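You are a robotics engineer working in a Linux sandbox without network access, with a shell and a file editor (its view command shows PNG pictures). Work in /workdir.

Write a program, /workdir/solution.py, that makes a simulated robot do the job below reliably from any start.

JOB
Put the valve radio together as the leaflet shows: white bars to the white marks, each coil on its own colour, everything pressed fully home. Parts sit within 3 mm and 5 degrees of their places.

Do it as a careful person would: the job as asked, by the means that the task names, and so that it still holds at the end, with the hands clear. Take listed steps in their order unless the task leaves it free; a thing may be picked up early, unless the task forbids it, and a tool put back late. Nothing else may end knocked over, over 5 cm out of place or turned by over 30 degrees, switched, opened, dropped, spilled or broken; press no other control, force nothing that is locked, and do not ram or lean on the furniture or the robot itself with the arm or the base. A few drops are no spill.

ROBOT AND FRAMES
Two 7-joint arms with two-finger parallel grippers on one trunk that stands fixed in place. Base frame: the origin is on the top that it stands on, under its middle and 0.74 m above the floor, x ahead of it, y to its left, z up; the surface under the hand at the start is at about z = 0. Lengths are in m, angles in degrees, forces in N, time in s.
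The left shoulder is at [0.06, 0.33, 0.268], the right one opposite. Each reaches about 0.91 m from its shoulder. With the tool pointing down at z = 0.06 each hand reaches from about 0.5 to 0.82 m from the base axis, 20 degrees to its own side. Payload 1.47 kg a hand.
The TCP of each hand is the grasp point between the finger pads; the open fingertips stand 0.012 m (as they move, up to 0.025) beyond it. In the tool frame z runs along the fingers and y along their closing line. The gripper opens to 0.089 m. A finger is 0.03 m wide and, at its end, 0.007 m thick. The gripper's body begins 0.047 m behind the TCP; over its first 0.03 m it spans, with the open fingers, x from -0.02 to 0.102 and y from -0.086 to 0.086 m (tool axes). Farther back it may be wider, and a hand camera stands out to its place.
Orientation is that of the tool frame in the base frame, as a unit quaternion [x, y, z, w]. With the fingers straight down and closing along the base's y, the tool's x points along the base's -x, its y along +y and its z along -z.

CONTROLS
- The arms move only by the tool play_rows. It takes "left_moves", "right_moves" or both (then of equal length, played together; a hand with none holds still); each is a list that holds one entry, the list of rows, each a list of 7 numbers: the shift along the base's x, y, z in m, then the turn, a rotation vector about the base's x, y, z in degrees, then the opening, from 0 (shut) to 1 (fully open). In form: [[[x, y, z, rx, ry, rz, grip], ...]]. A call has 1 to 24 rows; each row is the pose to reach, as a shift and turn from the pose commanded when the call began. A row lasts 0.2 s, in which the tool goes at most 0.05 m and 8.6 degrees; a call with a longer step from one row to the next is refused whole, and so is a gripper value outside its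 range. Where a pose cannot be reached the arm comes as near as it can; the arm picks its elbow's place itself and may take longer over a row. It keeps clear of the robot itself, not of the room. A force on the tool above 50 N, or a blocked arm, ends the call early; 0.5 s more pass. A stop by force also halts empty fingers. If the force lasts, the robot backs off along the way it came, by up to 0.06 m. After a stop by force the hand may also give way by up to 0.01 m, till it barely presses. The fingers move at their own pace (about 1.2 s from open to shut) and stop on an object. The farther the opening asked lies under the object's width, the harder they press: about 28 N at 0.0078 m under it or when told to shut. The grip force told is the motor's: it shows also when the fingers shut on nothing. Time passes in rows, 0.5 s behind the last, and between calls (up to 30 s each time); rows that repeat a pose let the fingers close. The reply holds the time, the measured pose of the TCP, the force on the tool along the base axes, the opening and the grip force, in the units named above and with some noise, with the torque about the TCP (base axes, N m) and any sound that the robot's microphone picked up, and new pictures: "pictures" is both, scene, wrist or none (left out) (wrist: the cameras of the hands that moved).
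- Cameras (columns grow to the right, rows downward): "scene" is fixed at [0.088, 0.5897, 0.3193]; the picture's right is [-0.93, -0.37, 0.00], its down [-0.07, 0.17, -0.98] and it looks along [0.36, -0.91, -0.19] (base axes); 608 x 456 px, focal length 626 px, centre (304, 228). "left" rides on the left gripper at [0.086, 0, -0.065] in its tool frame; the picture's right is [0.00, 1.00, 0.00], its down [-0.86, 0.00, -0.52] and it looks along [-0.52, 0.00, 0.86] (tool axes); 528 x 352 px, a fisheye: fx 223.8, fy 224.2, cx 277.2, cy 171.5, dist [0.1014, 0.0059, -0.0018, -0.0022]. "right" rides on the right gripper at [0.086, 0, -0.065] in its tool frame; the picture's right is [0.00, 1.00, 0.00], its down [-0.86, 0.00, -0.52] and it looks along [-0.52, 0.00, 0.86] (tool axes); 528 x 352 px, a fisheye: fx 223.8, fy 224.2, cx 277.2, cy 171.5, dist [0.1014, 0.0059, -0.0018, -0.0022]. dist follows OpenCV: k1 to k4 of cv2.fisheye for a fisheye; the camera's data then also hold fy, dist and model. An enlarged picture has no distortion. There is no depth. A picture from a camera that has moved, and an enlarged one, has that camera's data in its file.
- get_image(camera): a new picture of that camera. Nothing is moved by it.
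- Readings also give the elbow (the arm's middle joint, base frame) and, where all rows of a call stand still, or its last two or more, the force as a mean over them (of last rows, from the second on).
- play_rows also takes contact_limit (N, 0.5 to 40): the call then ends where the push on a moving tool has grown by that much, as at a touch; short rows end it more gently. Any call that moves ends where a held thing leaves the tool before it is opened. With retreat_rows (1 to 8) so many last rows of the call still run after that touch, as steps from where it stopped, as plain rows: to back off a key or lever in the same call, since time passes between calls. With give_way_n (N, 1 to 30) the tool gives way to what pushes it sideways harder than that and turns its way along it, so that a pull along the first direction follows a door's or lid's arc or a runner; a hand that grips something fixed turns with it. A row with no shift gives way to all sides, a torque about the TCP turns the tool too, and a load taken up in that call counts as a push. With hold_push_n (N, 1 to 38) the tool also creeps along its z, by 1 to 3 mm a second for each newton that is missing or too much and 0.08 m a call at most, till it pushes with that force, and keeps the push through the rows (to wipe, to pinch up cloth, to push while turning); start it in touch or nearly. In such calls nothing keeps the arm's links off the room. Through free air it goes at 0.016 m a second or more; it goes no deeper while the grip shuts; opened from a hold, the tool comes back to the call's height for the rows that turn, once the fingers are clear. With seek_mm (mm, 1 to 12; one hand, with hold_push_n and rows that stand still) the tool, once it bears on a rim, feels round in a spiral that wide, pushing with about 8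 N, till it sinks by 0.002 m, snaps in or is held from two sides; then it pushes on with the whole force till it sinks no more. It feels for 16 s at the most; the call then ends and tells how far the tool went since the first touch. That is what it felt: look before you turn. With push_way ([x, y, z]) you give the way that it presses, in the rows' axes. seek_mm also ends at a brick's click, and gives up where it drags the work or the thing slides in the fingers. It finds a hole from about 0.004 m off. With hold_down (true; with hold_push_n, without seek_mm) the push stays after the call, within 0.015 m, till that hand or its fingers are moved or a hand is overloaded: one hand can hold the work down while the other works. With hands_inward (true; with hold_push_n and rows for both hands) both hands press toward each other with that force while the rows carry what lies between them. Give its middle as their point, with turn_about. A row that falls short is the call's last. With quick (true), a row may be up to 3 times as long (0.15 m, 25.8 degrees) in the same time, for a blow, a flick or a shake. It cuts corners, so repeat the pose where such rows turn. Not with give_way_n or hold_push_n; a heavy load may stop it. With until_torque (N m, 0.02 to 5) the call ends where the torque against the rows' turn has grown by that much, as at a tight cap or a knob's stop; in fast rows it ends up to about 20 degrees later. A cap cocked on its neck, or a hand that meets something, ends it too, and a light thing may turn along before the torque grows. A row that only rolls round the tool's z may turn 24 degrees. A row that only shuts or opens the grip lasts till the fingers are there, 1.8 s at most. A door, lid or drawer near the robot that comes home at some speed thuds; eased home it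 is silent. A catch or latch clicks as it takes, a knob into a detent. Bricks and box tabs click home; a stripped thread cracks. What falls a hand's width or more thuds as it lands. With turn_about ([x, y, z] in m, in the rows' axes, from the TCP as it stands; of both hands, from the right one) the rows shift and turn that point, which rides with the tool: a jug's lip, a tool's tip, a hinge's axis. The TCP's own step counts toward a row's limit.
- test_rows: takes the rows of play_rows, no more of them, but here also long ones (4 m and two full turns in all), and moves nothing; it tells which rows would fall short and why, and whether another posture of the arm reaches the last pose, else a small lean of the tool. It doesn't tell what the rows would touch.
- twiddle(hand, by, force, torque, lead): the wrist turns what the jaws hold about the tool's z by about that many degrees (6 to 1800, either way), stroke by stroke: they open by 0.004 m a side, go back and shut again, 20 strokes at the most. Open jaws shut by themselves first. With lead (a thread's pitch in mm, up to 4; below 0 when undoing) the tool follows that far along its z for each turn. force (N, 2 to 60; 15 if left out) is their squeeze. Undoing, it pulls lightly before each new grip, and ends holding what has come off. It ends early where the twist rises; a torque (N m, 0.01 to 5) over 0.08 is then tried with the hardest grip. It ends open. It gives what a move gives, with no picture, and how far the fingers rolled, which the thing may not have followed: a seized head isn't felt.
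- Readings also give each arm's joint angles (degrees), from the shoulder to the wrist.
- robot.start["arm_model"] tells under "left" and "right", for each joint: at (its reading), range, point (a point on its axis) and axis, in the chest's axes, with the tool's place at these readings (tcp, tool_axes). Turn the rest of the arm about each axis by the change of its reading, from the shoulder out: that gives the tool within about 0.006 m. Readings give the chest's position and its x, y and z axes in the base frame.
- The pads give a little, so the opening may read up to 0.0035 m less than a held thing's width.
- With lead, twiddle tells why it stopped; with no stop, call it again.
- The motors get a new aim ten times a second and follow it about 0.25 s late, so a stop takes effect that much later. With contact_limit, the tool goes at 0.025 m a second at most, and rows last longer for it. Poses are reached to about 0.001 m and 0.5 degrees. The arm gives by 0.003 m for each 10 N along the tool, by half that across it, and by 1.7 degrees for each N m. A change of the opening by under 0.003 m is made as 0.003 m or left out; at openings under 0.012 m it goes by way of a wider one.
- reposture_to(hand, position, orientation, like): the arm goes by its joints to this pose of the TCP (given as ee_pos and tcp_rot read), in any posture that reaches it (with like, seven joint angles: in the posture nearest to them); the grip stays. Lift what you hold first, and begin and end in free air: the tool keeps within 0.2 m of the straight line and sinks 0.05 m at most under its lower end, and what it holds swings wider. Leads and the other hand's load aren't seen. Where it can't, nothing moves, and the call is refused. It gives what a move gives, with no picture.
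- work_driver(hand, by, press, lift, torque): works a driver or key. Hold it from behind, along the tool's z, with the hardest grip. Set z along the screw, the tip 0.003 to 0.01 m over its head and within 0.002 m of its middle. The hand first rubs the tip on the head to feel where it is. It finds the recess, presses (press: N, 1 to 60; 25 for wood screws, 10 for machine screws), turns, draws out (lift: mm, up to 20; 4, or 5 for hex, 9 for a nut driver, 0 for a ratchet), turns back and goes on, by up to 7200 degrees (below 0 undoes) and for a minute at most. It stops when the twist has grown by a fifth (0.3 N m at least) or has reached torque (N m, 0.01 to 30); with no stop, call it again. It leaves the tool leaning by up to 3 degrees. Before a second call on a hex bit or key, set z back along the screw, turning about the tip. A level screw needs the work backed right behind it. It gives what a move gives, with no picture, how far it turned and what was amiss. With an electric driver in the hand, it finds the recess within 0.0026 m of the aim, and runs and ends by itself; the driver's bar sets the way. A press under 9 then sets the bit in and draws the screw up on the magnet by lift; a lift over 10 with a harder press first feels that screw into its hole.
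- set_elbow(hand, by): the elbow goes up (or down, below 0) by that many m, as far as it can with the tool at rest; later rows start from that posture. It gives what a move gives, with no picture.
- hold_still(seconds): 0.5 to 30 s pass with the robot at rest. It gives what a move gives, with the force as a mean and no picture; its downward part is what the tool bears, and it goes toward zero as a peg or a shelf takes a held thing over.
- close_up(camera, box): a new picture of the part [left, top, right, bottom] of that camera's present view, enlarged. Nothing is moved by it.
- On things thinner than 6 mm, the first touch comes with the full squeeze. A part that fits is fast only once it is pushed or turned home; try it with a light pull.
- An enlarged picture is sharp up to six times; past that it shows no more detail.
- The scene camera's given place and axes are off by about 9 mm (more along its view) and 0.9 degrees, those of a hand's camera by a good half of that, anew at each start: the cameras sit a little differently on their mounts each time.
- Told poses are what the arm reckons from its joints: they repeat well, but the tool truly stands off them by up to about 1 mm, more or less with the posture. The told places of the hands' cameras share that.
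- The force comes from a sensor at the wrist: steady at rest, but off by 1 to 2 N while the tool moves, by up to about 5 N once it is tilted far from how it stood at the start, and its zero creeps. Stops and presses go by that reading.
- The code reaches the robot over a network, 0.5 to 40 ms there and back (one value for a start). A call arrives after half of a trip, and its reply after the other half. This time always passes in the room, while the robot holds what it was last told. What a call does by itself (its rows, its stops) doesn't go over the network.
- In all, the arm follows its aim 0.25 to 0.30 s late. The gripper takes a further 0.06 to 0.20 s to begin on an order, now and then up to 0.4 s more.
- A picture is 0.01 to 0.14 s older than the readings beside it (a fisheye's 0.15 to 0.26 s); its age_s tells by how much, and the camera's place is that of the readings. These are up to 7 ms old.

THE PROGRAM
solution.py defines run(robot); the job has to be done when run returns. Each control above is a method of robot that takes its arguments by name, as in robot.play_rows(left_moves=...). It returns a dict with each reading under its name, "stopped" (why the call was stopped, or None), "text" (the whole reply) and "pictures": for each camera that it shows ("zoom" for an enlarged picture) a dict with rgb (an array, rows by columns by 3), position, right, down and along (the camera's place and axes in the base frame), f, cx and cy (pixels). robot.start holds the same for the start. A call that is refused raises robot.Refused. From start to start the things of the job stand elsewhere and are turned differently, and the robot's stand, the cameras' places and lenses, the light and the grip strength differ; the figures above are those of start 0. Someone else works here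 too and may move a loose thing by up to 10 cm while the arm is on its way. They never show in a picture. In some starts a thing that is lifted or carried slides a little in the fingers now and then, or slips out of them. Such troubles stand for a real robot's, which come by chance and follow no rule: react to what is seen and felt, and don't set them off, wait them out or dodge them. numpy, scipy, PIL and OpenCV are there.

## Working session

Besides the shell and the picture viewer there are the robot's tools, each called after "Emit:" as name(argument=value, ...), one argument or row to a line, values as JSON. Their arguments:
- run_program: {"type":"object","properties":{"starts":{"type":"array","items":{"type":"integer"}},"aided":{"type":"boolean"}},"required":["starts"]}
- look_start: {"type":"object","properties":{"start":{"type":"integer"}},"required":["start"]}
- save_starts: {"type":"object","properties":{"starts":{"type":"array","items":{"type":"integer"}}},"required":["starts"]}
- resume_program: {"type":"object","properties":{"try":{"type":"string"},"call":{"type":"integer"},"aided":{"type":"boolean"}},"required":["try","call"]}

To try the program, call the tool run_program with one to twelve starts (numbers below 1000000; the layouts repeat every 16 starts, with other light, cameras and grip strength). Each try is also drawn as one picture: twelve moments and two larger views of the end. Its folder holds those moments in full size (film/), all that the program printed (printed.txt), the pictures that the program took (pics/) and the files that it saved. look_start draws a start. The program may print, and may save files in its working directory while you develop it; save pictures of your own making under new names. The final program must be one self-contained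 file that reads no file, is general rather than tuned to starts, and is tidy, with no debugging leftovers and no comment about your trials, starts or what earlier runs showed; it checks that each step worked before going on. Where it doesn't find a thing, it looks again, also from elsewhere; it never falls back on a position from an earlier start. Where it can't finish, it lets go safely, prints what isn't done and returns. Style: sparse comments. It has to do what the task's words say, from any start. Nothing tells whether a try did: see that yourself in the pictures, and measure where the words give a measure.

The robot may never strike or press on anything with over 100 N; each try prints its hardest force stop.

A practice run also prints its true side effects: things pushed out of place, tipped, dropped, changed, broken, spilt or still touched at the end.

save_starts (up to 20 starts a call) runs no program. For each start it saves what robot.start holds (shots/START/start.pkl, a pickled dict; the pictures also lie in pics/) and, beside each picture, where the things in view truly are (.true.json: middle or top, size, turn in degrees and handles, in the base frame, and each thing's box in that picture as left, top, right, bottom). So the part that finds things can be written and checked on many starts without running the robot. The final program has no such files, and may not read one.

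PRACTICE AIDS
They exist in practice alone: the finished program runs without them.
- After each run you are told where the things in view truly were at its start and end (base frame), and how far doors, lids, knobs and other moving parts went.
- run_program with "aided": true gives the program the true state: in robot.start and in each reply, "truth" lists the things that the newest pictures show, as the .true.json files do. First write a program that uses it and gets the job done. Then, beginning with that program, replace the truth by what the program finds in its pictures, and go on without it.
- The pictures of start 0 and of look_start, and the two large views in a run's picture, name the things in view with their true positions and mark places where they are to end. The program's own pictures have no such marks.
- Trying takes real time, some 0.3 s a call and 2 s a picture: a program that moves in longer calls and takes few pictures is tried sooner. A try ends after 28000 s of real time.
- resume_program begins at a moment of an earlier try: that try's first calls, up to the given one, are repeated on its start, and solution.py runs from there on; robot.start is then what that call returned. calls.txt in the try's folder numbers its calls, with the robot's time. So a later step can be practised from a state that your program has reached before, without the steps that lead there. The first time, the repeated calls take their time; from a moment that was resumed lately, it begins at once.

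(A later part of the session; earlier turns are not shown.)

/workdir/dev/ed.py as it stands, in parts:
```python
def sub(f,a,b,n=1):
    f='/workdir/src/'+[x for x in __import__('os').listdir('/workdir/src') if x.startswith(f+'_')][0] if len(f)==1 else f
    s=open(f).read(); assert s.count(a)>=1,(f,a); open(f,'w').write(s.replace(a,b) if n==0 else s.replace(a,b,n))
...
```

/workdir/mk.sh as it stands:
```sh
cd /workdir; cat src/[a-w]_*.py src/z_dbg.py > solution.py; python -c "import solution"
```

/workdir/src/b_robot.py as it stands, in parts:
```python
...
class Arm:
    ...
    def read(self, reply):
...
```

```bash
cd /workdir && sed -n 1,380p src/g_job.py
```

```text
# ---------------------------------------------------------------- planning a grasp

PICK_MARGIN, PLACE_MARGIN = 12, 7


@dataclass(eq=False)
class Part:
    kind: Kind
    frame: np.ndarray
    seated: bool = False

    @property
    def fallen(self):
        return bool(lean(self.frame) > 8)


@dataclass
class Stop:
    """A tool pose among things, and the pose and posture from which the hand comes down to it."""
    tool: np.ndarray
    above: np.ndarray
    posture: np.ndarray
    cost: float


@dataclass
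class Plan:
    cost: float
    grasp: np.ndarray = None  # the tool in the part's frame
    width: float = None
    pick: Stop = None
    place: Stop = None

    def suits(self, part):
        return norm(between(self.pick.tool, part.frame @ self.grasp)[0]) < 3.5


def plan_stop(tool, foot, solids, gap, reserve=4):
    """The best stop at a tool pose, or None; the hand lifts until the part's foot is above all else."""
    skin, lowest, stops = hand_points(gap), moved(tool, -reserve * Z), []
    for low, cost in ranked_postures(lowest, solids)[:24:3]:
        if stops and cost > stops[-1].cost - 3:
            break
        top = moved(tool, (190 - foot) * Z)
        ways = [follow(start, top) for start in [low] + swings(low, lowest)]
        elbow_rooms = np.min([arm_room(way, solids, []) for way in ways], axis=0)
        room = hand_room(low, [], skin)[0]
        for share in 5, 4, 3:
            way, elbow_room = ways[0][:share + 1], elbow_rooms[:share + 1].min()
            if elbow_room > 14 and min(room, slack(way).min()) > 2 and hand_room(way[-1], solids, skin)[0] > 2:
                above = moved(lowest, share / 5 * (top - lowest)[:3, 3])
                strain = 6 * (5 - share) + max(0, 12 - room) ** 2 / 4 + (36 - elbow_room) ** 2 / 50
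                stops.append(Stop(tool, above, follow(way[-1], above)[-1], cost + strain))
                stops[-1].info = f'q4 {low[3]:.1f} q5 {low[4]:.0f} er {elbow_room:.0f} s {share}'  # dbg
                break
    return min(stops, key=lambda stop: stop.cost, default=None)


def tightness(solids, points):
    room = distance(solids, points + 4 * Z, 7).min()
    return np.inf if room < 1 else 0.6 * (7 - room) ** 2


def plan_grasp(part, goals, period, solids, shunned):
    """The best way to take a part so that it can be set down in one of the goal frames.

    There it may be turned about its axis by any multiple of the period."""
    if not goals:
        return Plan(np.inf)
    kind, shape, ends = part.kind, part.kind.shape, [part.frame, *goals]
    flat, pitch = kind.period == 180, lean(goals[0])
    yaws = range(-180, 180, 90 if flat else 10)
    widths = {yaw: 2 * (shape.radius + shape.half[yaw % 180 == 0]) for yaw in yaws}

    def gap(end, yaw):
        return widths[yaw] + (PLACE_MARGIN if end else PICK_MARGIN)

    @cache
    def effort(how):
        yaw, tilt, aside, _ = how
        grasp = kind.grasp(*how)
        slant = max(180 - lean(part.frame @ grasp), abs(abs(tilt) - pitch))
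        if slant > 66 or abs((part.frame @ grasp)[2, 1]) > 0.65:
            return np.inf
        blind = period == 360 and abs(yaw) > 40  # the camera would not see the bar
        tried = sum(30 / (1 + norm(between(other, grasp)[1]) / 8) for other in shunned)
        return 0.4 * slant + abs(aside) + 8 * blind + tried

    def cleared(yaw, tilt, *place):
        """The grasp, shifted to keep the fingers off what the part will rest on and rests on now."""
        turn = about(Z, yaw)
        for up, margin in (turn @ about(Y, np.sign(tilt) * pitch) @ Z, -2), (part.frame[2, :3], 3):
            hand = put(kind.grasp(yaw, tilt, *place), hand_points(widths[yaw]))
            lack, way = margin + (shape.skin(pose()) @ up).min() - (hand @ up).min(), (up @ turn)[::2]
            place = place + max(0, lack) * way / (way @ way)
        return yaw, tilt, *place.round(1)

    def looseness(how):
        half = shape.half[how[0] % 180 != 0]
        section = pose(shape.height / 2 * Z, how[0] * Z) @ pose(turn=90 * X)
        hold = inv(kind.grasp(*how))
        x, _, z = grid(hold @ section, half, shape.height / 2 - 1, 1).T
        bite = np.minimum(15 - abs(x), 19 - abs(z + 19 - fingertip(widths[how[0]]))).max()
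        return np.inf if bite < 4.5 + shape.radius / 9 or shape.skin(hold)[:, 2].min() < -44 else max(0, 8 - bite) ** 2

    @cache
    def cramp(end, *how):
        tool = ends[end] @ kind.grasp(*how)
        if tool[2, 2] > -0.3:
            return np.inf
        return 40 * abs(tool[2, 1]) + tightness(solids, put(tool, hand_points(gap(end, how[0]))))

    @cache
    def stop(end, *how):
        foot = shape.skin(ends[end])[:, 2].min()
        return plan_stop(ends[end] @ kind.grasp(*how), foot, solids, gap(end, how[0]))

    best = Plan(np.inf)
    for how in sorted(product(yaws, range(-155, 156, 5), {-7 * flat, 0, 7 * flat}, [kind.hold]), key=effort):
        least = effort(how)
        if least >= best.cost - 2:
            break
        how = cleared(*how)
        least += looseness(how) + cramp(0, *how)
        for end, spin in product(range(1, len(ends)), range(0, 360, period or 10)):
            if least >= best.cost - 2:
                break
            final = (how[0] + spin + 180) % 360 - 180, *how[1:]
            cost = least + cramp(end, *final)
            if cost < best.cost:
                pick = stop(0, *how)
                if not pick or least + pick.cost >= best.cost - 1:
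                    break
                if cost + pick.cost < best.cost and (place := stop(end, *final)):
                    cost += pick.cost + place.cost + abs(pick.posture[6] - place.posture[6]) / 100
                    if cost < best.cost:
                        best = Plan(cost, kind.grasp(*how), widths[how[0]], pick, place)
                        best.info = f'plan {np.round(how, 1).tolist()} goal {end} {ends[end][:3, 3].round()} pitch {pitch:.0f} {final[0]} cost {best.cost:.0f} loose {looseness(how):.0f} tight {cramp(0, *how):.0f} {cramp(end, *final):.0f} stops {pick.cost:.0f} {place.cost:.0f} ({pick.info}) ({place.info})'  # dbg
    return best


def plan_presses(top, solids, joints):
    """Stops for pressing on a point with the shut fingertips, the best first."""
    options = []
    for slant in 0, 5, 10, 15, 20:
        if sum(cost < slant + 4 for cost, _ in options) > 4:
            break
        for yaw, roll in product(range(-180, 180, 15), {-slant, slant}):
            tool = pointing(top + 0.1 * slant * Z, yaw) @ pose(turn=roll * X) @ pose(-fingertip(0) * Z)
            cost = slant + tightness(solids, put(tool, hand_points(0)))
            if cost < np.inf and (stop := plan_stop(tool, top[2], solids, 0, 25)):
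                options.append((cost + stop.cost + abs(stop.posture - joints).max() / 20, stop))
    return [stop for _, stop in sorted(options, key=lambda option: option[0])]


def plan_drags(part, solids):
    """Stops on top of a hemmed-in part, the best first, and the way to draw it towards more room."""
    shape, options = part.kind.shape, []
    skin = shape.skin(part.frame)
    top = np.r_[shape.middle(part.frame)[:2], skin[:, 2].max()]
    way = max(about(Z, RANDOM.uniform(0, 360, 30)) @ X,
              key=lambda way: sum(free_space(solids, skin + far * way).min() for far in (8, 20, 35)))
    for yaw, slant, back in product(range(0, 360, 30), range(0, 41, 10), {0, shape.radius / 2}):
        tool = (pose(top - back * way, slant * np.cross(Z, way))
                @ pointing(fingertip(0) * Z, heading(way) + yaw))
        swept = put(tool, hand_points(0)) + np.linspace(0 * way, 40 * way, 3)[:, None] - 6 * Z
        cost = slant / 2 - back + tightness(solids, swept)
        if cost < np.inf and (stop := plan_stop(tool, top[2], solids, 0, 10)):
            options.append((cost + stop.cost, stop))
    return [stop for _, stop in sorted(options, key=lambda option: option[0])], way


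def free_space(solids, points):
    """How far points are from everything that stands on the bench."""
    return distance([solid for solid in solids + TRUNK if solid.box[1, 2] > 5], points, 70)


def viewpoint(target, away, yaw, tilt):
    tool = pointing((0, 0, 0), yaw, tilt)
    return moved(tool, target - put(tool @ LENS, away * about(X, 14) @ Z))


# ---------------------------------------------------------------- the bench as seen

class Camera:
    def __init__(self, arm):
        self.arm = arm
        self.fisheye = View(arm.robot.start['pictures'][arm.side], pose())
        self.lens = inv(arm.tool) @ self.fisheye.told
        self.mount, self.gain = pose(), 1

    def view(self, points=None):
        """An enlarged view round the points, or the whole view."""
        arm = self.arm
        arm.rest()
        if points is None:
            picture = arm.robot.get_image(camera=arm.side)['pictures'][arm.side]
        else:
            pixels = self.fisheye.project(points, arm.tool @ self.lens @ self.mount)
            size = np.array(self.fisheye.rgb.shape[1::-1])
            half = np.clip(np.ptp(pixels, axis=0).max() / 2 + 4, 45, 145)
            middle = ((pixels.min(0) + pixels.max(0)) / 2).clip(half, size - half)
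            box = np.r_[middle - half, middle + half].astype(int).tolist()
            picture = arm.robot.close_up(camera=arm.side, box=box)['pictures']['zoom']
        keep('view', mount=self.mount, gain=self.gain, tool=arm.tool, width=arm.width, side=arm.side)
        return View(picture, self.mount, self.gain, fingers(arm.tool, arm.width))


class Bench:
    def __init__(self, arm):
        self.arm, self.camera = arm, Camera(arm)
        self.chassis = self.rack = None
        self.parts = []
        self.stray = 0  # how far the camera's stations are varied
        self.furniture = [  # a cautious guess until the bench has been seen
            Solid(pose(), (-900, -900, -99), (900, 900, 150)),
            Solid(pose(), (550, -900, 0), (900, 900, 270)),
            Solid(pose(), (-900, -2000, 0), (900, min(arm.tool[1, 3] - 85, -520), 2000))]

    def solids(self, but=None):
        solids = list(self.furniture)
        if self.chassis is not None and but is not CHASSIS:
            solids += CHASSIS.solids(self.chassis)
        if self.rack is not None and but is not RACK:
            solids += RACK.solids(self.rack)
        return solids + [s for p in self.parts if p is not but for s in p.kind.shape.solids(p.frame)]

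    def is_seat(self, frame):
        return distance(CHASSIS.solids(self.chassis), frame[:3, 3] - 15 * Z) < 0

    def tour(self, stations, half=None):
        """Views from each station (target, distance, yaw, tilt) that can be reached."""
        views = []
        self.arm.grip(OPEN)
        for target, away, yaw, tilt in stations:
            solids, options = self.solids(), []
            x, y, twist = self.stray * RANDOM.uniform(-1, 1, 3)
            for turn, back in product((0, -20, 20, -45, 45), (0, 40, 80)):
                tool = viewpoint(target + (x, y + back, 0), away, yaw + turn + twist, tilt)
                posture, cost = best_posture(tool, solids)
                if posture is not None and hand_room(posture, solids, hand_points(OPEN, 16))[0] > 25:
                    options.append((cost + abs(turn) / 4 + back / 5, tool, posture))
            if options:
                _, tool, posture = min(options, key=lambda option: option[0])
                self.arm.travel(tool, solids, posture)
                views.append(self.camera.view(half and target + corners((-half, -half, 0), (half, half, 0))))
        return views

    def learn(self):
        """Finds the chassis, calibrates the camera on it and maps the furniture."""
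        for x, y, yaw in (310, -290, 25), (300, -170, 60), (330, -330, -90):
            wide = self.tour([(np.array([x, y, 0]), 450, yaw, 17)])
            chassis = find_chassis(wide[0]) if wide else None
            if chassis is not None:
                break
        else:
            raise Trouble('the chassis is not in sight')
        self.chassis, self.camera.gain = chassis, self.camera.gain * colour_gain(wide, chassis)
        self.map_furniture(wide)
        top = put(chassis, 45 * Z)
        views = self.tour([(top, 230, 60, 30), (top, 210, 175, 20), (top, 230, -90, -10),
                           (top, 200, -60, 20), (top, 220, 0, -5)], 120)
        self.camera.gain = self.camera.gain * colour_gain(views, chassis)
        self.camera.mount, self.chassis = calibrate(views, chassis)
        self.map_furniture(wide + self.tour([(put(self.chassis, (120, -130, 0)), 330, 180, 17)]))
        self.furniture.pop()

    def map_furniture(self, views):
        views = [View(view.picture, self.camera.mount, self.camera.gain, view.screens) for view in views]
        origin = pose(self.chassis[:3, 3])
        wall = find_wall(views, self.chassis) - origin[1, 3]
        slopes = [pose(turn=yaw * Z) @ pose(turn=-62 * Y) for yaw in range(-12, 13, 2)]
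        spots = grid(origin @ pose((200, -110, 0)), 80, 170, 5).reshape(-1, 3)
        score, leaflet = search(views, LEAFLET, slopes, spots, count=3)[0]
        dbg('wall', wall, 'leaflet', score, leaflet[:3, 3])
        half = 214 if score > 0.2 else 900
        self.furniture = [
            Solid(origin, (-900, -900, -99), (900, 900, 0)),
            Solid(origin, (-900, -2000, 0), (900, wall + 3, 2000)),
            Solid(origin, (400, -900, 0), (900, 900, 2000)),
            Solid(leaflet, (-5, -half, -250), (303, half, 4)),
            Solid(origin, (-100, 190, 0), (400, 900, 110)),  # the neighbouring kit
            Solid(origin, (-400, -900, 0), (400, -150, 135))]  # parts not yet seen

    def overview(self, *stations):
        origin = pose(self.chassis[:3, 3])
        return self.tour([(put(origin, (x, y, 0)), 350, yaw, tilt) for x, y, yaw, tilt in stations], 300)

    def missing(self, kind):
        return len(kind.seats) - sum(part.kind is kind for part in self.parts)

    def survey(self):
        """Finds every part that is not home yet."""
        views = self.overview((120, -130, 180, 17), (100, -300, -100, 17), (-60, -300, -90, 10))
        self.identify(views)
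        if any(map(self.missing, KINDS)):
            views += self.overview((-130, -80, 90, 17), (-90, 90, 60, 17), (110, 60, 30, 17))
        for kind in KINDS:
            while self.missing(kind) and (part := self.find_fallen(kind, views)):
                self.parts.append(part)
                self.find_bar(part)

    def identify(self, views):
        """Finds the rack, and the parts that stand upright or are where they were."""
        known, self.parts = self.parts, [part for part in self.parts if part.seated]
        spots = grid(pose(self.chassis[:3, 3] - 180 * Y), 280, 320, 4).reshape(-1, 3)

        def free(margin, but=None):
            return spots[distance(self.solids(but), spots + 15 * Z) > margin]

        def admit(kind, results):
            dbg(' found', kind.name, [(round(float(q), 2), f[:2, 3].round().tolist()) for q, f in results[:3]])
            for score, frame in results:
                if score > 0.42 and self.missing(kind) and distance(self.solids(), kind.shape.middle(frame)) > 0:
                    self.parts.append(Part(kind, frame))

        others = self.solids(RACK)
        racks = [] if self.rack is None else search(views, RACK, [self.rack], np.zeros((1, 3)), others, 1)
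        if self.missing(PLUG):
            turns = [pose(20 * Z, yaw * Z) for yaw in range(0, 180, 30)]
            plug = search(views, PLUG.shape, turns, free(8, RACK), others, 3)[0][1]
            turns = [pose(turn=yaw * Z) @ inv(pose((*PLUG.slots[0], 20))) for yaw in range(0, 360, 2)]
            racks += search(views, RACK, turns, plug[None, :3, 3], others, 1)
        score, self.rack = max(racks, key=lambda rack: rack[0])
        dbg('rack', score, self.rack[:3, 3], heading(self.rack[:, 0]))
        for kind in sorted(filter(self.missing, KINDS), key=lambda kind: not kind.slots):
            frames = [part.frame for part in known if part.kind is kind and not part.seated]
            frames += [self.rack @ pose((*slot, 20)) for slot in kind.slots]
            admit(kind, [fit(views, kind.shape, frame, (3, 3, 0, 0, 0, 0), RACK.solids(self.rack), pose())[::-1]
                         for frame in frames])
            if self.missing(kind) and not kind.slots:
                admit(kind, search(views, kind.shape, [pose()], free(10), self.solids()))

    def find_fallen(self, kind, views):
        """Searches everywhere for a part that may lie any way up, and checks each likely place from near by."""
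        shape, screens, results = kind.shape, self.solids() + TRUNK, [(0, None)]
        spots = grid(pose(self.chassis[:3, 3] - (20, 100, 0)), 310, 400, 5).reshape(-1, 3)
        for base, frame in (RACK, self.rack), (CHASSIS, self.chassis):
            spots[distance(base.solids(frame), spots + 5 * Z) < 0, 2] += base.height
        spots = spots[distance(screens, spots + 15 * Z) > 6]
        keep('search', kind=kind.name, n=len(views), chassis=self.chassis, rack=self.rack, furniture=[vars(s) for s in self.furniture], parts=[(p.kind.name, p.frame, p.seated) for p in self.parts])
        for score, frame in search_fallen(views, shape, spots, screens)[:4]:
            if score > 0.6 * results[0][0]:
                bearing = heading(frame[:, 2])
                dbg(' candidate', kind.name, f'{score:.2f}', shape.middle(frame), round(lean(frame)), round(bearing))
                close = self.tour([(shape.middle(frame), 250, bearing + side, -12) for side in (30, 150, 270)], 70)
                keep('close', n=len(close), frame=frame)
                results.append(settle(close if len(close) > 1 else close + views, shape, frame, screens))
                dbg(' settled', len(close), f'{results[-1][0]:.2f}', shape.middle(results[-1][1]), round(lean(results[-1][1])), round(heading(results[-1][1][:, 2])), truth_near(shape.middle(frame)))
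                results.sort(key=lambda result: -result[0])
        return Part(kind, results[0][1]) if results[0][0] > 0.35 else None

    def plans(self, part, seat, shunned):
        """Plans to take a part to its seat, else to a place to stand, else to a handier place to lie."""
        kind, shape, solids = part.kind, part.kind.shape, self.solids(part)

        def vacant(frame):
            return norm((frame - part.frame)[:3, 3]) > 5 and free_space(solids, shape.skin(frame) + 9 * Z).min() > 6

        def awkwardness(bed):
            tools = [bed @ kind.grasp(round(heading(bed[2])) + yaw, tilt, 0, kind.hold)
                     for yaw, tilt in ((0, 55), (180, -35))]
            return min(tightness(solids + TRUNK, put(tool, hand_points(70, 16)) + 20 * Z)
                       + best_posture(tool, solids)[1] for tool in tools)

        def onward(part, shunned=()):
            bar_known = kind.period < 360 or not part.fallen
            yield plan_grasp(part, [seat] * bar_known, kind.period, solids, shunned)
            yield plan_grasp(part, stands, kind.period % 360, solids, shunned)

        places, spots = grid(pose(self.chassis[:3, 3] - 140 * Y), 200, 260, 10).reshape(-1, 3), []
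        room = free_space(solids, places + 9 * Z) - abs(norm(places - SHOULDER, axis=1) - 410) / 10
        for _ in range(5):
            spots.append(places[room.argmax()])
            room[norm(places - spots[-1], axis=1) < 80] = -np.inf
        slots = POCKETS if kind.period == 360 else kind.slots
        stands = list(filter(vacant, [self.rack @ pose((*slot, 20)) for slot in slots] or map(pose, spots)))
        yield from onward(part, shunned)
        beds = [pose(spot, yaw * Z) @ lying for lying in shape.lying() for spot in spots for yaw in range(0, 360, 30)]
        beds = (bed for bed in sorted(filter(vacant, beds), key=awkwardness)[:40]
```

```bash
cd /workdir && sed -n 381,760p src/g_job.py; cat src/y_fault.py src/z_dbg.py
```

```text
                if any(plan.cost < 70 for plan in onward(Part(kind, bed))))
        yield plan_grasp(part, list(islice(beds, 8)), kind.period % 360, solids, shunned)

    def locate(self, part, earlier=None):
        """Looks at a loose part again and gives the view, unless it is hidden in it.

        An earlier view of the part helps to tell its height."""
        shape, screens = part.kind.shape, self.solids(part)
        upright = pose(shape.middle(part.frame))
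        reach, turn = 3 if earlier else 6, 4 * (part.kind.period == 180 or part.fallen)
        view = self.camera.view(shape.bounds(part.frame, 2 * reach + 5))
        frame, quality = best_fit([view], shape, [part.frame], (reach, reach, 0, 0, 0, turn), screens, upright)
        dbg(' locate', between(part.frame, frame)[0], frame[:3, 3], f'{heading(frame[:, 0]):.1f} q{quality:.2f}', truth_near(frame[:3, 3]))
        if in_sight(view, shape.skin(part.frame), screens).mean() < 0.5:
            return None
        if quality < 0.35:
            raise Trouble('it is not where it was')
        if earlier:
            both, agreement = fit([earlier, view], shape, frame, (2, 2, 1.5, 0, 0, turn), screens, upright)
            dbg('  both', between(frame, both)[0], both[:3, 3], f'q{agreement:.2f}')
            if abs(both[2, 3] - frame[2, 3]) < 2.5 and agreement > 0.7 * quality:
                frame = both
            keep('locate', kind=part.kind.name, frame=frame)
        part.frame = frame
        return view

    def find_bar(self, part):
        """Looks at an upright keyed part from several sides until the place of its white bar is confirmed."""
        if part.kind.period < 360 or part.fallen:
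            return
        turns = [0]
        for side in 35, -35, 80, -80, 130, -130, 180:
            for view in self.tour([(part.frame[:3, 3], 260, heading(part.frame[:, 0]) + side, -15)], 60):
                turn = bar_turn(view, part.frame, self.solids(part))
                dbg(' bar from', side, turn)
                if turn is None:
                    continue
                if any(abs((turn - other + 180) % 360 - 180) < 8 for other in turns):
                    part.frame = part.frame @ pose(turn=turn * (abs(turn) > 4) * Z)
                    return
                turns.append(turn)


# ---------------------------------------------------------------- the work

class Fitter:
    def __init__(self, robot):
        self.arm = Arm(robot, 'right')
        self.bench = Bench(self.arm)
        self.witness = Camera(Arm(robot, 'left'))
        self.hold = None  # the held part in the tool frame
        self.zero = None  # force and torque before the last touch
        self.mishap = None  # what went wrong in the last step

    def park_left(self):
        left = self.witness.arm
        x, y, z = left.aim[:3, 3]
        left.line(moved(left.aim, (min(0, 420 - x), 0, max(0, 350 - z))))
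        mirrored = best_posture(pointing((380, -330, 350), 90), [])[0]
        left.jump(pointing((380, 330, 350), -90), mirrored)

    def post_witness(self):
        """Holds the left hand's camera beside the chassis and calibrates it there."""
        camera, chassis = self.witness, self.bench.chassis
        tool = pointing((0, 0, 0), -90, -30)
        camera.arm.line(moved(tool, chassis[:3, 3] + (-55, 400, 260) - (tool @ LENS)[:3, 3]))
        self.bench.furniture.append(Solid(camera.arm.tool, (-110, -90, -400), (115, 90, 25)))
        for _ in range(3):
            views = [camera.view(put(chassis, corners((-90, y - 80, 0), (90, y + 80, 50)))) for y in (-60, 60)]
            pivot = moved(views[0].frame, put(chassis, 40 * Z) - views[0].frame[:3, 3])
            seen, quality = best_fit(views, CHASSIS, [chassis], (12, 12, 14, 1, 1, 1.2), [], pivot)
            dbg('witness', quality)
            if quality > 0.3:
                camera.mount = inv(views[0].told) @ chassis @ inv(seen) @ views[0].frame
                camera.gain = camera.gain * colour_gain(views, seen)
            if quality > 0.45:
                return

    def prepare(self):
        self.park_left()
        self.bench.learn()
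        self.bench.survey()
        self.post_witness()

    def drag(self, part):
        """Draws a fallen part away from its neighbours under the shut fingertips."""
        arm, bench = self.arm, self.bench
        stops, way = plan_drags(part, bench.solids(part))
        for stop in stops[:9:3]:
            arm.grip(0)
            arm.travel(stop.above, bench.solids(), stop.posture)
            if arm.reaches(moved(stop.tool, -6 * Z), bench.solids()):
                self.touch_down(moved(stop.tool, -6 * Z), 28)
                dbg(' DRAG', way, round(lean(stop.tool)), (arm.tool - stop.tool)[:3, 3], arm.force - self.zero[0])
                arm.shift(40 * way, 2, hold_push_n=max(1, 4 + float(self.zero[0][2])), push_way=[0, 0, -1])
                dbg('  dragged', (arm.tool - stop.tool)[:3, 3], arm.force - self.zero[0])
                arm.aim = arm.tool
                return arm.rise()

    def choose(self, kind, seat, shunned):
        """The loose part of the kind that is easiest to bring nearer to the seat, and the plan for it."""
        bench, options = self.bench, []
        choices = {part: bench.plans(part, seat, shunned)
                   for part in bench.parts if part.kind is kind and not part.seated}
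        if not choices:
            raise Trouble('it is not in sight')
        for detour in 0, 100, 150:
            if all(cost > detour + 20 for cost, *_ in options):
                for part, plans in choices.items():
                    plan = next(plans)
                    options.append((plan.cost + detour, part, plan))
        _, part, plan = min(options, key=lambda option: option[0])
        if not plan.pick:
            for part in [part for part in choices if part.fallen][:1]:
                self.drag(part)
            raise Trouble('no grasp has room')
        dbg(kind.name, plan.info)
        return part, plan

    def approach(self, kind, seat, shunned):
        """Brings the open fingers just over a loose part of the kind; gives the part and the plan."""
        arm, bench, checked = self.arm, self.bench, []
        for _ in range(8):
            part, plan = self.choose(kind, seat, shunned)
            arm.grip(plan.width + PICK_MARGIN)
            shunned.append(plan.grasp)
            arm.travel(plan.pick.above, bench.solids(), plan.pick.posture)
            if not arm.reaches(moved(plan.pick.tool, -2 * Z), bench.solids()):
                dbg(' not in reach')
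                continue
            shunned.pop()
            view = bench.locate(part)
            if plan.suits(part):
                tool = part.frame @ plan.grasp
                height = (kind.shape.skin(part.frame) - put(tool, kind.depth * Z))[:, 2].max() + 30
                arm.go(moved(tool, height * Z), 20)
                view = bench.locate(part, view)
            if not plan.suits(part):
                arm.rise()
                continue
            bar_hidden = plan.grasp[0, 0] > -0.6
            if kind.period < 360 or part.fallen or part in checked or (bar_hidden and not shunned):
                return part, plan
            turn = view and bar_turn(view, part.frame, bench.solids(part))
            if turn is not None and abs(turn) < 8:
                return part, plan
            arm.rise()
            bench.find_bar(part)
            checked.append(part)
        raise Trouble('the hand cannot get at it')

    def take(self, part, plan):
        arm = self.arm
        arm.go(part.frame @ plan.grasp, contact_limit=8)
        arm.grip(0)
        if not arm.holds() or abs(arm.width - plan.width) > 3.5:
            arm.grip(max(arm.width, plan.width) + PICK_MARGIN)
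            raise Trouble('the grasp missed')
        dbg(' gripped', arm.width, *between(part.frame @ plan.grasp, arm.tool))
        self.hold = inv(arm.tool) @ part.frame

    def carry(self, part, stop):
        arm = self.arm
        arm.rise()
        if arm.width < 6:
            raise Trouble('it slipped out of the fingers')
        load = put(self.hold, part.kind.shape.edges[::25, 0])
        arm.travel(stop.above, self.bench.solids(part), stop.posture, load)

    def measure(self, part, seat):
        """Finds how the part sits in the fingers, from both hands' cameras."""
        arm, bench, kind = self.arm, self.bench, part.kind
        if not arm.holds():
            raise Trouble('it slipped out of the fingers')
        part.frame = arm.tool @ self.hold
        points = np.r_[kind.shape.bounds(part.frame, 8), put(seat, corners((-30, -30, 0), (30, 30, 0)))]
        views = [camera.view(points) for camera in (bench.camera, self.witness)]
        for view in views:
            view.screens = fingers(arm.tool, arm.width)
            seen, quality = fit([view], CHASSIS, bench.chassis, (3, 3, 0, 0, 0, 0), bench.solids(CHASSIS))
            if quality > 0.35:
                view.frame = bench.chassis @ inv(seen) @ view.frame
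            dbg(' chassis', between(bench.chassis, seen)[0][:2], f'q{quality:.2f}')
        frame, quality = best_fit(
            views, kind.shape, [moved(part.frame, -sag * Z) for sag in (0, 5, 10, 16)],
            (3, 1.5, 5, 3, 6, 4 * bool(kind.period)), bench.solids(part), arm.tool @ pose(kind.depth * Z))
        if kind.period == 360 and bench.is_seat(seat):
            frame = fit_key(views, kind.shape, frame, bench.solids(part))
        keep('hand', kind=kind.name, frame=frame, hold=self.hold, tool=arm.tool, width=arm.width, eyes=[v.frame for v in views], parts=[(p.kind.name, p.frame) for p in bench.parts if p is not part], chassis=bench.chassis)
        dbg(' in hand', *between(self.hold, inv(arm.tool) @ frame), f'q{quality:.2f} at', frame[:3, 3], f'{heading(frame[:, 0]):.1f}', truth_near(put(frame, 20 * Z)))
        if quality > 0.3:
            self.hold = inv(arm.tool) @ frame

    def touch_down(self, goal, height):
        """Settles exactly over the goal and comes down until something is felt."""
        arm = self.arm
        over = moved(goal, height * Z)
        for _ in range(3):
            shift, turn = between(arm.tool, over)
            if norm(shift[:2]) < 0.35 and abs(shift[2]) < 2 and norm(turn) < 0.7:
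                break
            arm.go(moved(arm.aim, shift, turn), 10)
        arm.rest()
        self.zero = arm.force, arm.torque
        arm.shift(-height * Z, 3, contact_limit=4)

    def push(self, goal, floor, limit, axis=None):
        """Presses down, yielding sideways and about the axis; gives the height left above the goal.

        It ends at the floor or at the force limit, which is eased once the part has snapped in."""
        arm, stalls, hardest = self.arm, 0, 17
        for _ in range(30):
            force, torque = arm.force - self.zero[0], arm.torque - self.zero[1]
            off = goal[:3, 3] - arm.tool[:3, 3]
            twist = 0 if axis is None else (torque - np.cross(axis - arm.tool[:3, 3], force))[2]
            dbg('   push', -off, force, round(twist))
            if arm.snapped():
                limit, stalls = min(limit, hardest + 8), 2
            hardest = max(hardest, force[2])
            stalls += force[2] > limit - 1.5
            if stalls > 2 or -off[2] < floor or norm(force) > 46:
                break
            shift = 0.2 * force + 0.3 * off
            shift[2] = -min(2, 0.25 * (limit - force[2]) + 0.1)
            if not arm.line(moved(arm.aim, shift, np.clip(twist / 250, -1, 1) * (abs(twist) > 35) * Z)):
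                break
        return arm.tool[2, 3] - goal[2, 3]

    def insert(self, part, seat):
        """Sets the held part far enough into the seat to stand by itself."""
        arm, kind = self.arm, part.kind
        hover = moved(seat, (130 - seat[2, 3]) * Z)
        pushing = kind.stroke - 6.5, 14, seat[:3, 3] if kind.period else None
        for attempt in range(5):
            for look in range(4):
                shift, turn = between(arm.aim, hover @ inv(self.hold))
                arm.go(hover @ inv(self.hold), 20)
                if look and norm(shift) < 4 and norm(turn) < 4:
                    break
                self.measure(part, seat)
            goal, arm.sounds = seat @ inv(self.hold), ''
            if not arm.reaches(moved(goal, pushing[0] * Z), self.bench.solids(part)):
                dbg(' not in reach at the seat')
                if not (stop := plan_stop(goal, seat[2, 3], self.bench.solids(part), arm.width)):
                    break
                self.carry(part, stop)
                continue
            self.touch_down(goal, 70 if kind is CAN else kind.stroke + 6)
            left = self.push(goal, *pushing)
            if left > kind.stroke - 3.5 and attempt % 2:
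                arm.ease()
                arm.line(arm.aim, hold_push_n=10, seek_mm=3, push_way=[0, 0, -1])
                arm.aim = arm.tool
                dbg(' SEEK', (arm.tool - goal)[:3, 3])
                left = self.push(moved(goal, (arm.tool - goal)[:3, 3] * (1, 1, 0)), *pushing)
            arm.ease()
            if not arm.holds():
                raise Trouble('it slipped out of the fingers')
            if left < kind.stroke - 3.5 or arm.snapped():
                return
            dbg(' MISSED', left)
        raise Trouble('it does not go in')

    def put_back(self, part, stop, source):
        arm = self.arm
        try:
            self.carry(part, stop)
            self.insert(part, source)
        except Trouble:
            if arm.holds():
                arm.shift(-(arm.tool @ self.hold)[2, 3] * Z, contact_limit=3)

    def place(self, kind, seat, shunned):
        """Takes a loose part and stands it in the seat, or sets it down where it is easier to take."""
        arm = self.arm
        part, plan = self.approach(kind, seat, shunned)
        source, seat = part.frame, plan.place.tool @ inv(plan.grasp)
        shunned.append(plan.grasp)
        self.take(part, plan)
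        try:
            self.carry(part, plan.place)
            self.insert(part, seat)
        except Trouble as trouble:
            dbg('trouble in hand:', trouble)
            if arm.holds():
                self.put_back(part, plan.pick, source)
            raise
        finally:
            arm.grip(plan.width + PLACE_MARGIN)
        part.frame, part.seated = seat, self.bench.is_seat(seat)
        arm.rise()
        if not part.seated:
            shunned.clear()
            self.bench.find_bar(part)

    def press(self, part):
        """Presses a seated part home with the shut fingertips."""
        arm, bench = self.arm, self.bench
        top = put(part.frame, part.kind.shape.height * Z)
        for stop in plan_presses(top, bench.solids(part), arm.joints)[:9:3]:
            arm.grip(0)
            arm.travel(stop.above, bench.solids(), stop.posture)
            if not arm.reaches(moved(stop.tool, -14 * Z), bench.solids()):
                dbg(' press not in reach')
                continue
            self.touch_down(stop.tool, 14)
            left = self.push(stop.tool, -4, 44)
            arm.rise()
            dbg(' DONE' if abs(left) < 2.5 else ' ODD', round(left, 1), arm.sounds)
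            if left < -3.5:
                part.seated = False
                raise Trouble('it did not stay in its seat')
            if left < (2.5 if arm.snapped() else 0.3):
                return
        raise Trouble('it does not go fully home')

    def complete(self, kind, seat, shunned):
        """Brings a part home; after a mishap it looks over the bench again first."""
        if self.mishap:
            self.arm.rise()
            self.bench.survey()
        for _ in range(5):
            for part in self.bench.parts:
                if part.seated and norm((part.frame - seat)[:3, 3]) < 1:
                    return self.press(part)
            self.place(kind, seat, shunned)
        raise Trouble('it cannot be turned the right way up')

    def persist(self, step, *details):
        """Repeats a step until it works, looking from other places; gives the mishap if it never does."""
        for attempt in range(7):
            self.bench.stray = 25 * (attempt > 1)
            try:
                step(*details)
            except (Trouble, self.arm.robot.Refused) as trouble:
                self.mishap = str(trouble)
                dbg('TROUBLE', self.mishap, _STATE['n'])
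            else:
                self.mishap = None
                break
        return self.mishap

    def work(self):
        if mishap := self.persist(self.prepare):
            print(f'Not done: the whole radio: {mishap}')
            return
        failed = []
        for kind in KINDS:
            for spot in kind.seats:
                if spot[:2] in failed:
                    mishap = 'its coil is not home'
                else:
                    mishap = self.persist(self.complete, kind, self.bench.chassis @ pose(spot), [])
                if mishap:
                    failed.append(spot[:2])
                    print(f'Not done: {kind.name} at {spot[:2]} on the chassis: {mishap}')
        if mishap := self.persist(self.arm.rise):
            print(f'Not done: taking the hand clear: {mishap}')


def run(robot):
    Fitter(robot).work()


# ================================================================ dev fault injection
_FAULT = dict(p=0.3)
_carry = Fitter.carry
def _faulty_carry(self, part, stop):
    arm = self.arm
    if not hasattr(self, 'rng'):
        self.rng = np.random.default_rng(int(arm.robot.start['pictures']['right']['rgb'].sum())); self.tried = set()
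    key = (part.kind.name, sum(p.seated for p in self.bench.parts))
    first = key not in self.tried
    self.tried.add(key)
    if not first or self.rng.random() > _FAULT.get(part.kind.name, _FAULT['p']):
        return _carry(self, part, stop)
    arm.rise()
    way = (stop.above - arm.aim)[:3, 3] * (1, 1, 0) * max(0, self.rng.uniform(-0.4, 0.9))
    turn = self.rng.normal(0, 7, 3) * (1, 1, 0)
    arm.line(moved(arm.aim, way * 0.7, turn))
    arm.gap = min(OPEN, arm.width + 8)
    arm.line(moved(arm.aim, way * 0.3), 15)
    dbg('DROPPED', _STATE['n'], part.kind.name, arm.tool[:3, 3]); keep('drop', kind=part.kind.name, at=arm.tool)
    raise Trouble('it slipped out of the fingers')
Fitter.carry = _faulty_carry


# ================================================================ dev harness
import pickle as _pk, time as _tm, traceback as _tb
np.set_printoptions(precision=2, suppress=True, linewidth=200)
_LOG = None
_KEEP = []
_STATE = {'n': 0}
def dbg(*a):
    if _LOG is None: print(*a)
    else: print(*a, file=_LOG, flush=True)
def keep(tag, **k):
    _KEEP.append(dict(tag=tag, call=_STATE['n'], **k))
class _Proxy:
    def __init__(s, r): s._r = r; s.start = r.start; s.Refused = r.Refused; s.calls = open('detail.txt', 'w')
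    def __getattr__(s, name):
        f = getattr(s._r, name)
        def g(**k):
            _STATE['n'] += 1
            if _tm.time() - _STATE.setdefault('t', _tm.time()) > 2100 or _STATE['n'] > 1900: raise KeyboardInterrupt
            o = f(**k)
            kk = {a: (np.round(b[0][-1], 4).tolist(), len(b[0])) if a.endswith('moves') else (np.round(b, 3).tolist() if isinstance(b, list) else b) for a, b in k.items()}
            extra = [l for l in o['text'].split('\n') if not l.startswith(('left_', 'right_', 'chest', 'time', 'head', 'truth')) and 'joints allow' not in l]
            print(_STATE['n'], name, kk, '->', *[f"{a[6:]}={o[a]}" for a in ('right_ee_pos', 'right_tcp_rot', 'right_contact_force', 'right_ft_torque', 'right_width', 'right_joint angles') if a in o], o.get('time'), str(extra)[:400], file=s.calls, flush=True)
            if o.get('heard'): dbg('  HEARD', _STATE['n'], o['heard'])
            if o.get('pictures'):
                for c, p in o['pictures'].items(): _KEEP.append(dict(tag='pic', call=_STATE['n'], pic={**p, 'rgb': cv2.imencode('.png', p['rgb'])[1].tobytes()}, truth=o.get('truth')))
                _STATE['truth'] = o.get('truth')
            return o
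        return g
def truth_near(p):
    T = _STATE.get('truth')
    if not T: return ''
    T = T['things'] if isinstance(T, dict) else T
    if not T: return ''
    t = min(T, key=lambda t: norm(np.multiply(t['centre'], 1000) - p))
    return f"TRUTH {t['name']} {np.multiply(t['centre'], 1000)} yaw {t['yaw']} tilt {t['tilt']}"
_run = run
def run(robot):
    global _LOG
    _LOG = open('log.txt', 'w'); t = _tm.time()
    try: _run(_Proxy(robot))
    except KeyboardInterrupt: print('DEV ABORT')
    except BaseException:
        dbg(_tb.format_exc()); raise
    finally:
        dbg('calls', _STATE['n'], 'real', round(_tm.time() - t), 'cpu', round(_tm.process_time()), 'MB', __import__('resource').getrusage(0).ru_maxrss // 1024); _pk.dump(_KEEP, open('S.pkl', 'wb'))
```

```bash
cd /workdir && cat dev/t13.py dev/t4.py dev/ed.py dev/sum.sh; ls runs | tail -30
```

```text
exec(open('dev/t4.py').read().split("def one")[0])
def dropped(B,p,rng):
    sh=p.kind.shape; S=B.solids(p)[1:]+TRUNK
    while True:
        u=rng.random(); f=pose(B.chassis[:3,3]+(rng.uniform(-150,170),rng.uniform(-420,-50),0),rng.uniform(0,360)*Z)@(sh.on_end()[1] if u<.25 and sh.height<25 else sh.lying()[-1 if u>.8 else 0])
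        if sh.radius: f=f@pose(turn=rng.uniform(0,360)*Z)
        if distance(S,put(f,sh.edges[:,0])).min()>0.3 and distance(S,sh.middle(f))>3: return f,distance(S,put(f,sh.edges[:,0])).min()
def one(a):
    global dbg
    d,seed=a; out=[]; dbg=lambda *a: out.append(' '.join(map(str,a)))
    B,J=world(d); J.drag=lambda p:None; res=[]; rng=np.random.default_rng(seed)
    for k in KINDS:
        for s in k.seats:
            seat=B.chassis@pose(s); p=[p for p in B.parts if p.kind is k and not p.seated][0]
            if s==k.seats[-1] and rng.random()<.5:
                p.frame,cl=dropped(B,p,rng); txt=f"{d[-2:]} {k.name} {k.shape.middle(p.frame)[:2].round()} l{lean(p.frame):.0f} h{heading(p.frame[:,2]):.0f} c{cl:.0f}:"
                for i in range(7):
                    t0=time.time()
                    try: _,pl=J.choose(k,seat,[])
                    except Trouble as e:
                        S,w=plan_drags(p,B.solids(p))
                        if not S: txt+=' FAIL'; break
                        txt+=f' drag s{180-lean(S[0].tool):.0f} {time.time()-t0:.0f}s'; p.frame=moved(p.frame,20*w); continue
                    A=Arm.__new__(Arm); A.tool=pointing((380,-200,260),180); A.joints=best_posture(A.tool,B.solids())[0]
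                    for nm,st,S,pts in (('pick',pl.pick,B.solids(),hand_points(pl.width+12,16)),('place',pl.place,B.solids(p),np.r_[hand_points(pl.width,16),put(inv(pl.grasp),k.shape.edges[::25,0])])):
                        try: A.route(st.above,st.posture,S,pts,True)
                        except Trouble: txt+=f" FAILROUTE {nm} {st.above[:3,3].round()} {180-lean(st.above):.0f} {st.posture.round()} {arm_room(st.posture,S).round()} {hand_room(st.posture,S,pts).round()}"
                        A.tool,A.joints=st.above,st.posture
                    p.frame=pl.place.tool@inv(pl.grasp); ok=B.is_seat(p.frame)
                    txt+=f" {'seat' if ok else 'bed' if p.fallen else 'stand'} t{eval(pl.info[5:].split(' goal')[0])[1]:.0f} c{pl.cost:.0f} {time.time()-t0:.0f}s"
                    if ok: break
                    if k.period==360 and not p.fallen: p.frame=p.frame@pose(turn=rng.uniform(0,360)*Z)
                res.append(txt if 'FAIL' in txt or txt.count('drag')>1 or txt.count('bed')>1 or txt.count('stand')>1 else 'd' if 'drag' in txt else '.')
            p.frame,p.seated=seat,True
    return ''.join(r if len(r)<2 else '\n'+r+'\n' for r in res)
if __name__=='__main__':
    for r in Pool(2).map(one,[(d,i+int(sys.argv[1])) for i,d in enumerate(SURV)]): print(r)
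exec(open('dev/h.py').read())
import time
from multiprocessing import Pool
FO=pickle.load(open('dev/found.pkl','rb'))
def world(d):
    F=FO[d]; B=Bench.__new__(Bench); B.chassis=F['C']; B.rack=F['rack']; o=pose(F['C'][:3,3]); wall=F['wall']-o[1,3]
    B.furniture=[Solid(o,(-900,-900,-99),(900,900,0)),Solid(o,(-900,-2000,0),(900,wall+3,2000)),Solid(o,(400,-900,0),(900,900,2000)),Solid(F['L']@pose(turn=-2*Y),(-5,-214,-250),(303,214,4)),Solid(o,(-100,190,0),(400,900,110))]
    B.parts=[Part(k,f) for k in KINDS for f in ([F['rack']@pose((*s,20)) for s in k.slots] or F[k.name])]
    J=Fitter.__new__(Fitter); J.bench=B
    return B,J
def one(d):
    global dbg
    out=[]; dbg=lambda *a: out.append(' '.join(map(str,a)))
    B,J=world(d); res=[]; t0=time.time()
    for k in KINDS:
        for s in k.seats:
            seat=B.chassis@pose(s)
            p,pl=J.choose(k,seat,[])
            if pl.cost>25: res.append(k.name+pl.info[4:])
            st=plan_presses(put(seat,k.shape.height*Z),B.solids(p),pl.place.posture)[0]
            if st.cost>12: res.append(f'press {k.name} {st.cost:.0f} {180-lean(st.tool):.0f} {st.info}')
            p.frame,p.seated=seat,True
    return d[-2:]+f' {time.time()-t0:.0f}s '+'\n   '.join(res)
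if __name__=='__main__':
    for r in Pool(2).map(one,SURV): print(r)
def sub(f,a,b,n=1):
    f='/workdir/src/'+[x for x in __import__('os').listdir('/workdir/src') if x.startswith(f+'_')][0] if len(f)==1 else f
    s=open(f).read(); assert s.count(a)>=1,(f,a); open(f,'w').write(s.replace(a,b) if n==0 else s.replace(a,b,n))
def span(f,a,b,new):
    f='/workdir/src/'+[x for x in __import__('os').listdir('/workdir/src') if x.startswith(f+'_')][0] if len(f)==1 else f
    s=open(f).read(); i=s.index(a); j=s.index(b,i) if b else len(s); open(f,'w').write(s[:i]+new+s[j:])
for d in /workdir/runs/$1_start*; do echo "== $(basename $d) snaps $(grep -c 'DONE .* snap$' $d/log.txt)/$(grep -c DONE $d/log.txt) $(tail -n1 $d/log.txt) bars $(grep -c 'bar from' $d/log.txt) leant $(grep -c 'leant\|hardest press\|blocked' $d/detail.txt) room $(grep '  room' $d/log.txt | tr -d '[]' | tr ' ' '\n' | grep '[0-9]' | sort -n | head -1)"; grep 'TROUBLE\|trouble\|ODD\|SEEK\|MISSED\|not in reach\|HEARD\|Error\|refused' $d/log.txt | grep -v 'HEARD [0-9]* snap$' | cut -c1-70 | tr '\n' ';'; echo; done | grep .
019_start45
019_start47
019_start48
019_start51
019_start52
019_start53
019_start54
019_start55
019_start59
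019_start62
020_start64
020_start65
020_start66
020_start67
020_start68
020_start69
020_start70
020_start71
020_start72
020_start73
020_start74
020_start75
021_start1001
021_start1003
021_start1004
021_start1005
021_start1006
021_start1013
022_start1024
022_start1026
```

```bash
cd /workdir && python - <<'E'
exec(open('dev/ed.py').read())
sub('g',"bite < 4.5 + shape.radius / 9","bite < 4 + shape.height / 38")
E
sh mk.sh; time python dev/t13.py 100
```

```text
.d.d.
..
19 crystal [ 173. -385.] l90 h9 c4: drag s30 3s drag s20 3s drag s20 3s drag s20 3s drag s10 3s drag s10 3s drag s0 3s
d.

16 small valve [ 225. -267.] l87 h-99 c14: FAIL
.....
...
20 plug [ 224. -224.] l180 h-115 c2: FAIL
d
...
.....
22 cream knob [ 483. -315.] l180 h-92 c16: drag s0 12s drag s0 12s drag s0 12s drag s0 12s drag s0 12s drag s0 13s drag s0 12s


23 big valve [ 339. -229.] l84 h16 c2: drag s0 11s drag s0 10s drag s0 10s bed t80 c52 10s stand t45 c21 2s seat t-5 c4 1s
.
23 green coil [ 417. -427.] l90 h-48 c3: drag s0 15s drag s0 15s bed t95 c22 14s stand t60 c27 2s seat t-5 c4 1s
..
.....
d...d
.
26 can [ 223. -224.] l90 h-1 c3: FAIL

26 black knob [ 207. -164.] l180 h-168 c12: drag s0 6s drag s0 6s FAIL

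.
d.d
.d.d.

31 small valve [ 487. -204.] l87 h74 c5: drag s0 7s drag s0 7s drag s0 7s drag s0 7s bed t80 c48 7s stand t50 c22 1s seat t0 c3 0s
.
real	6m56.665s
user	12m2.794s
sys	0m0.315s
```

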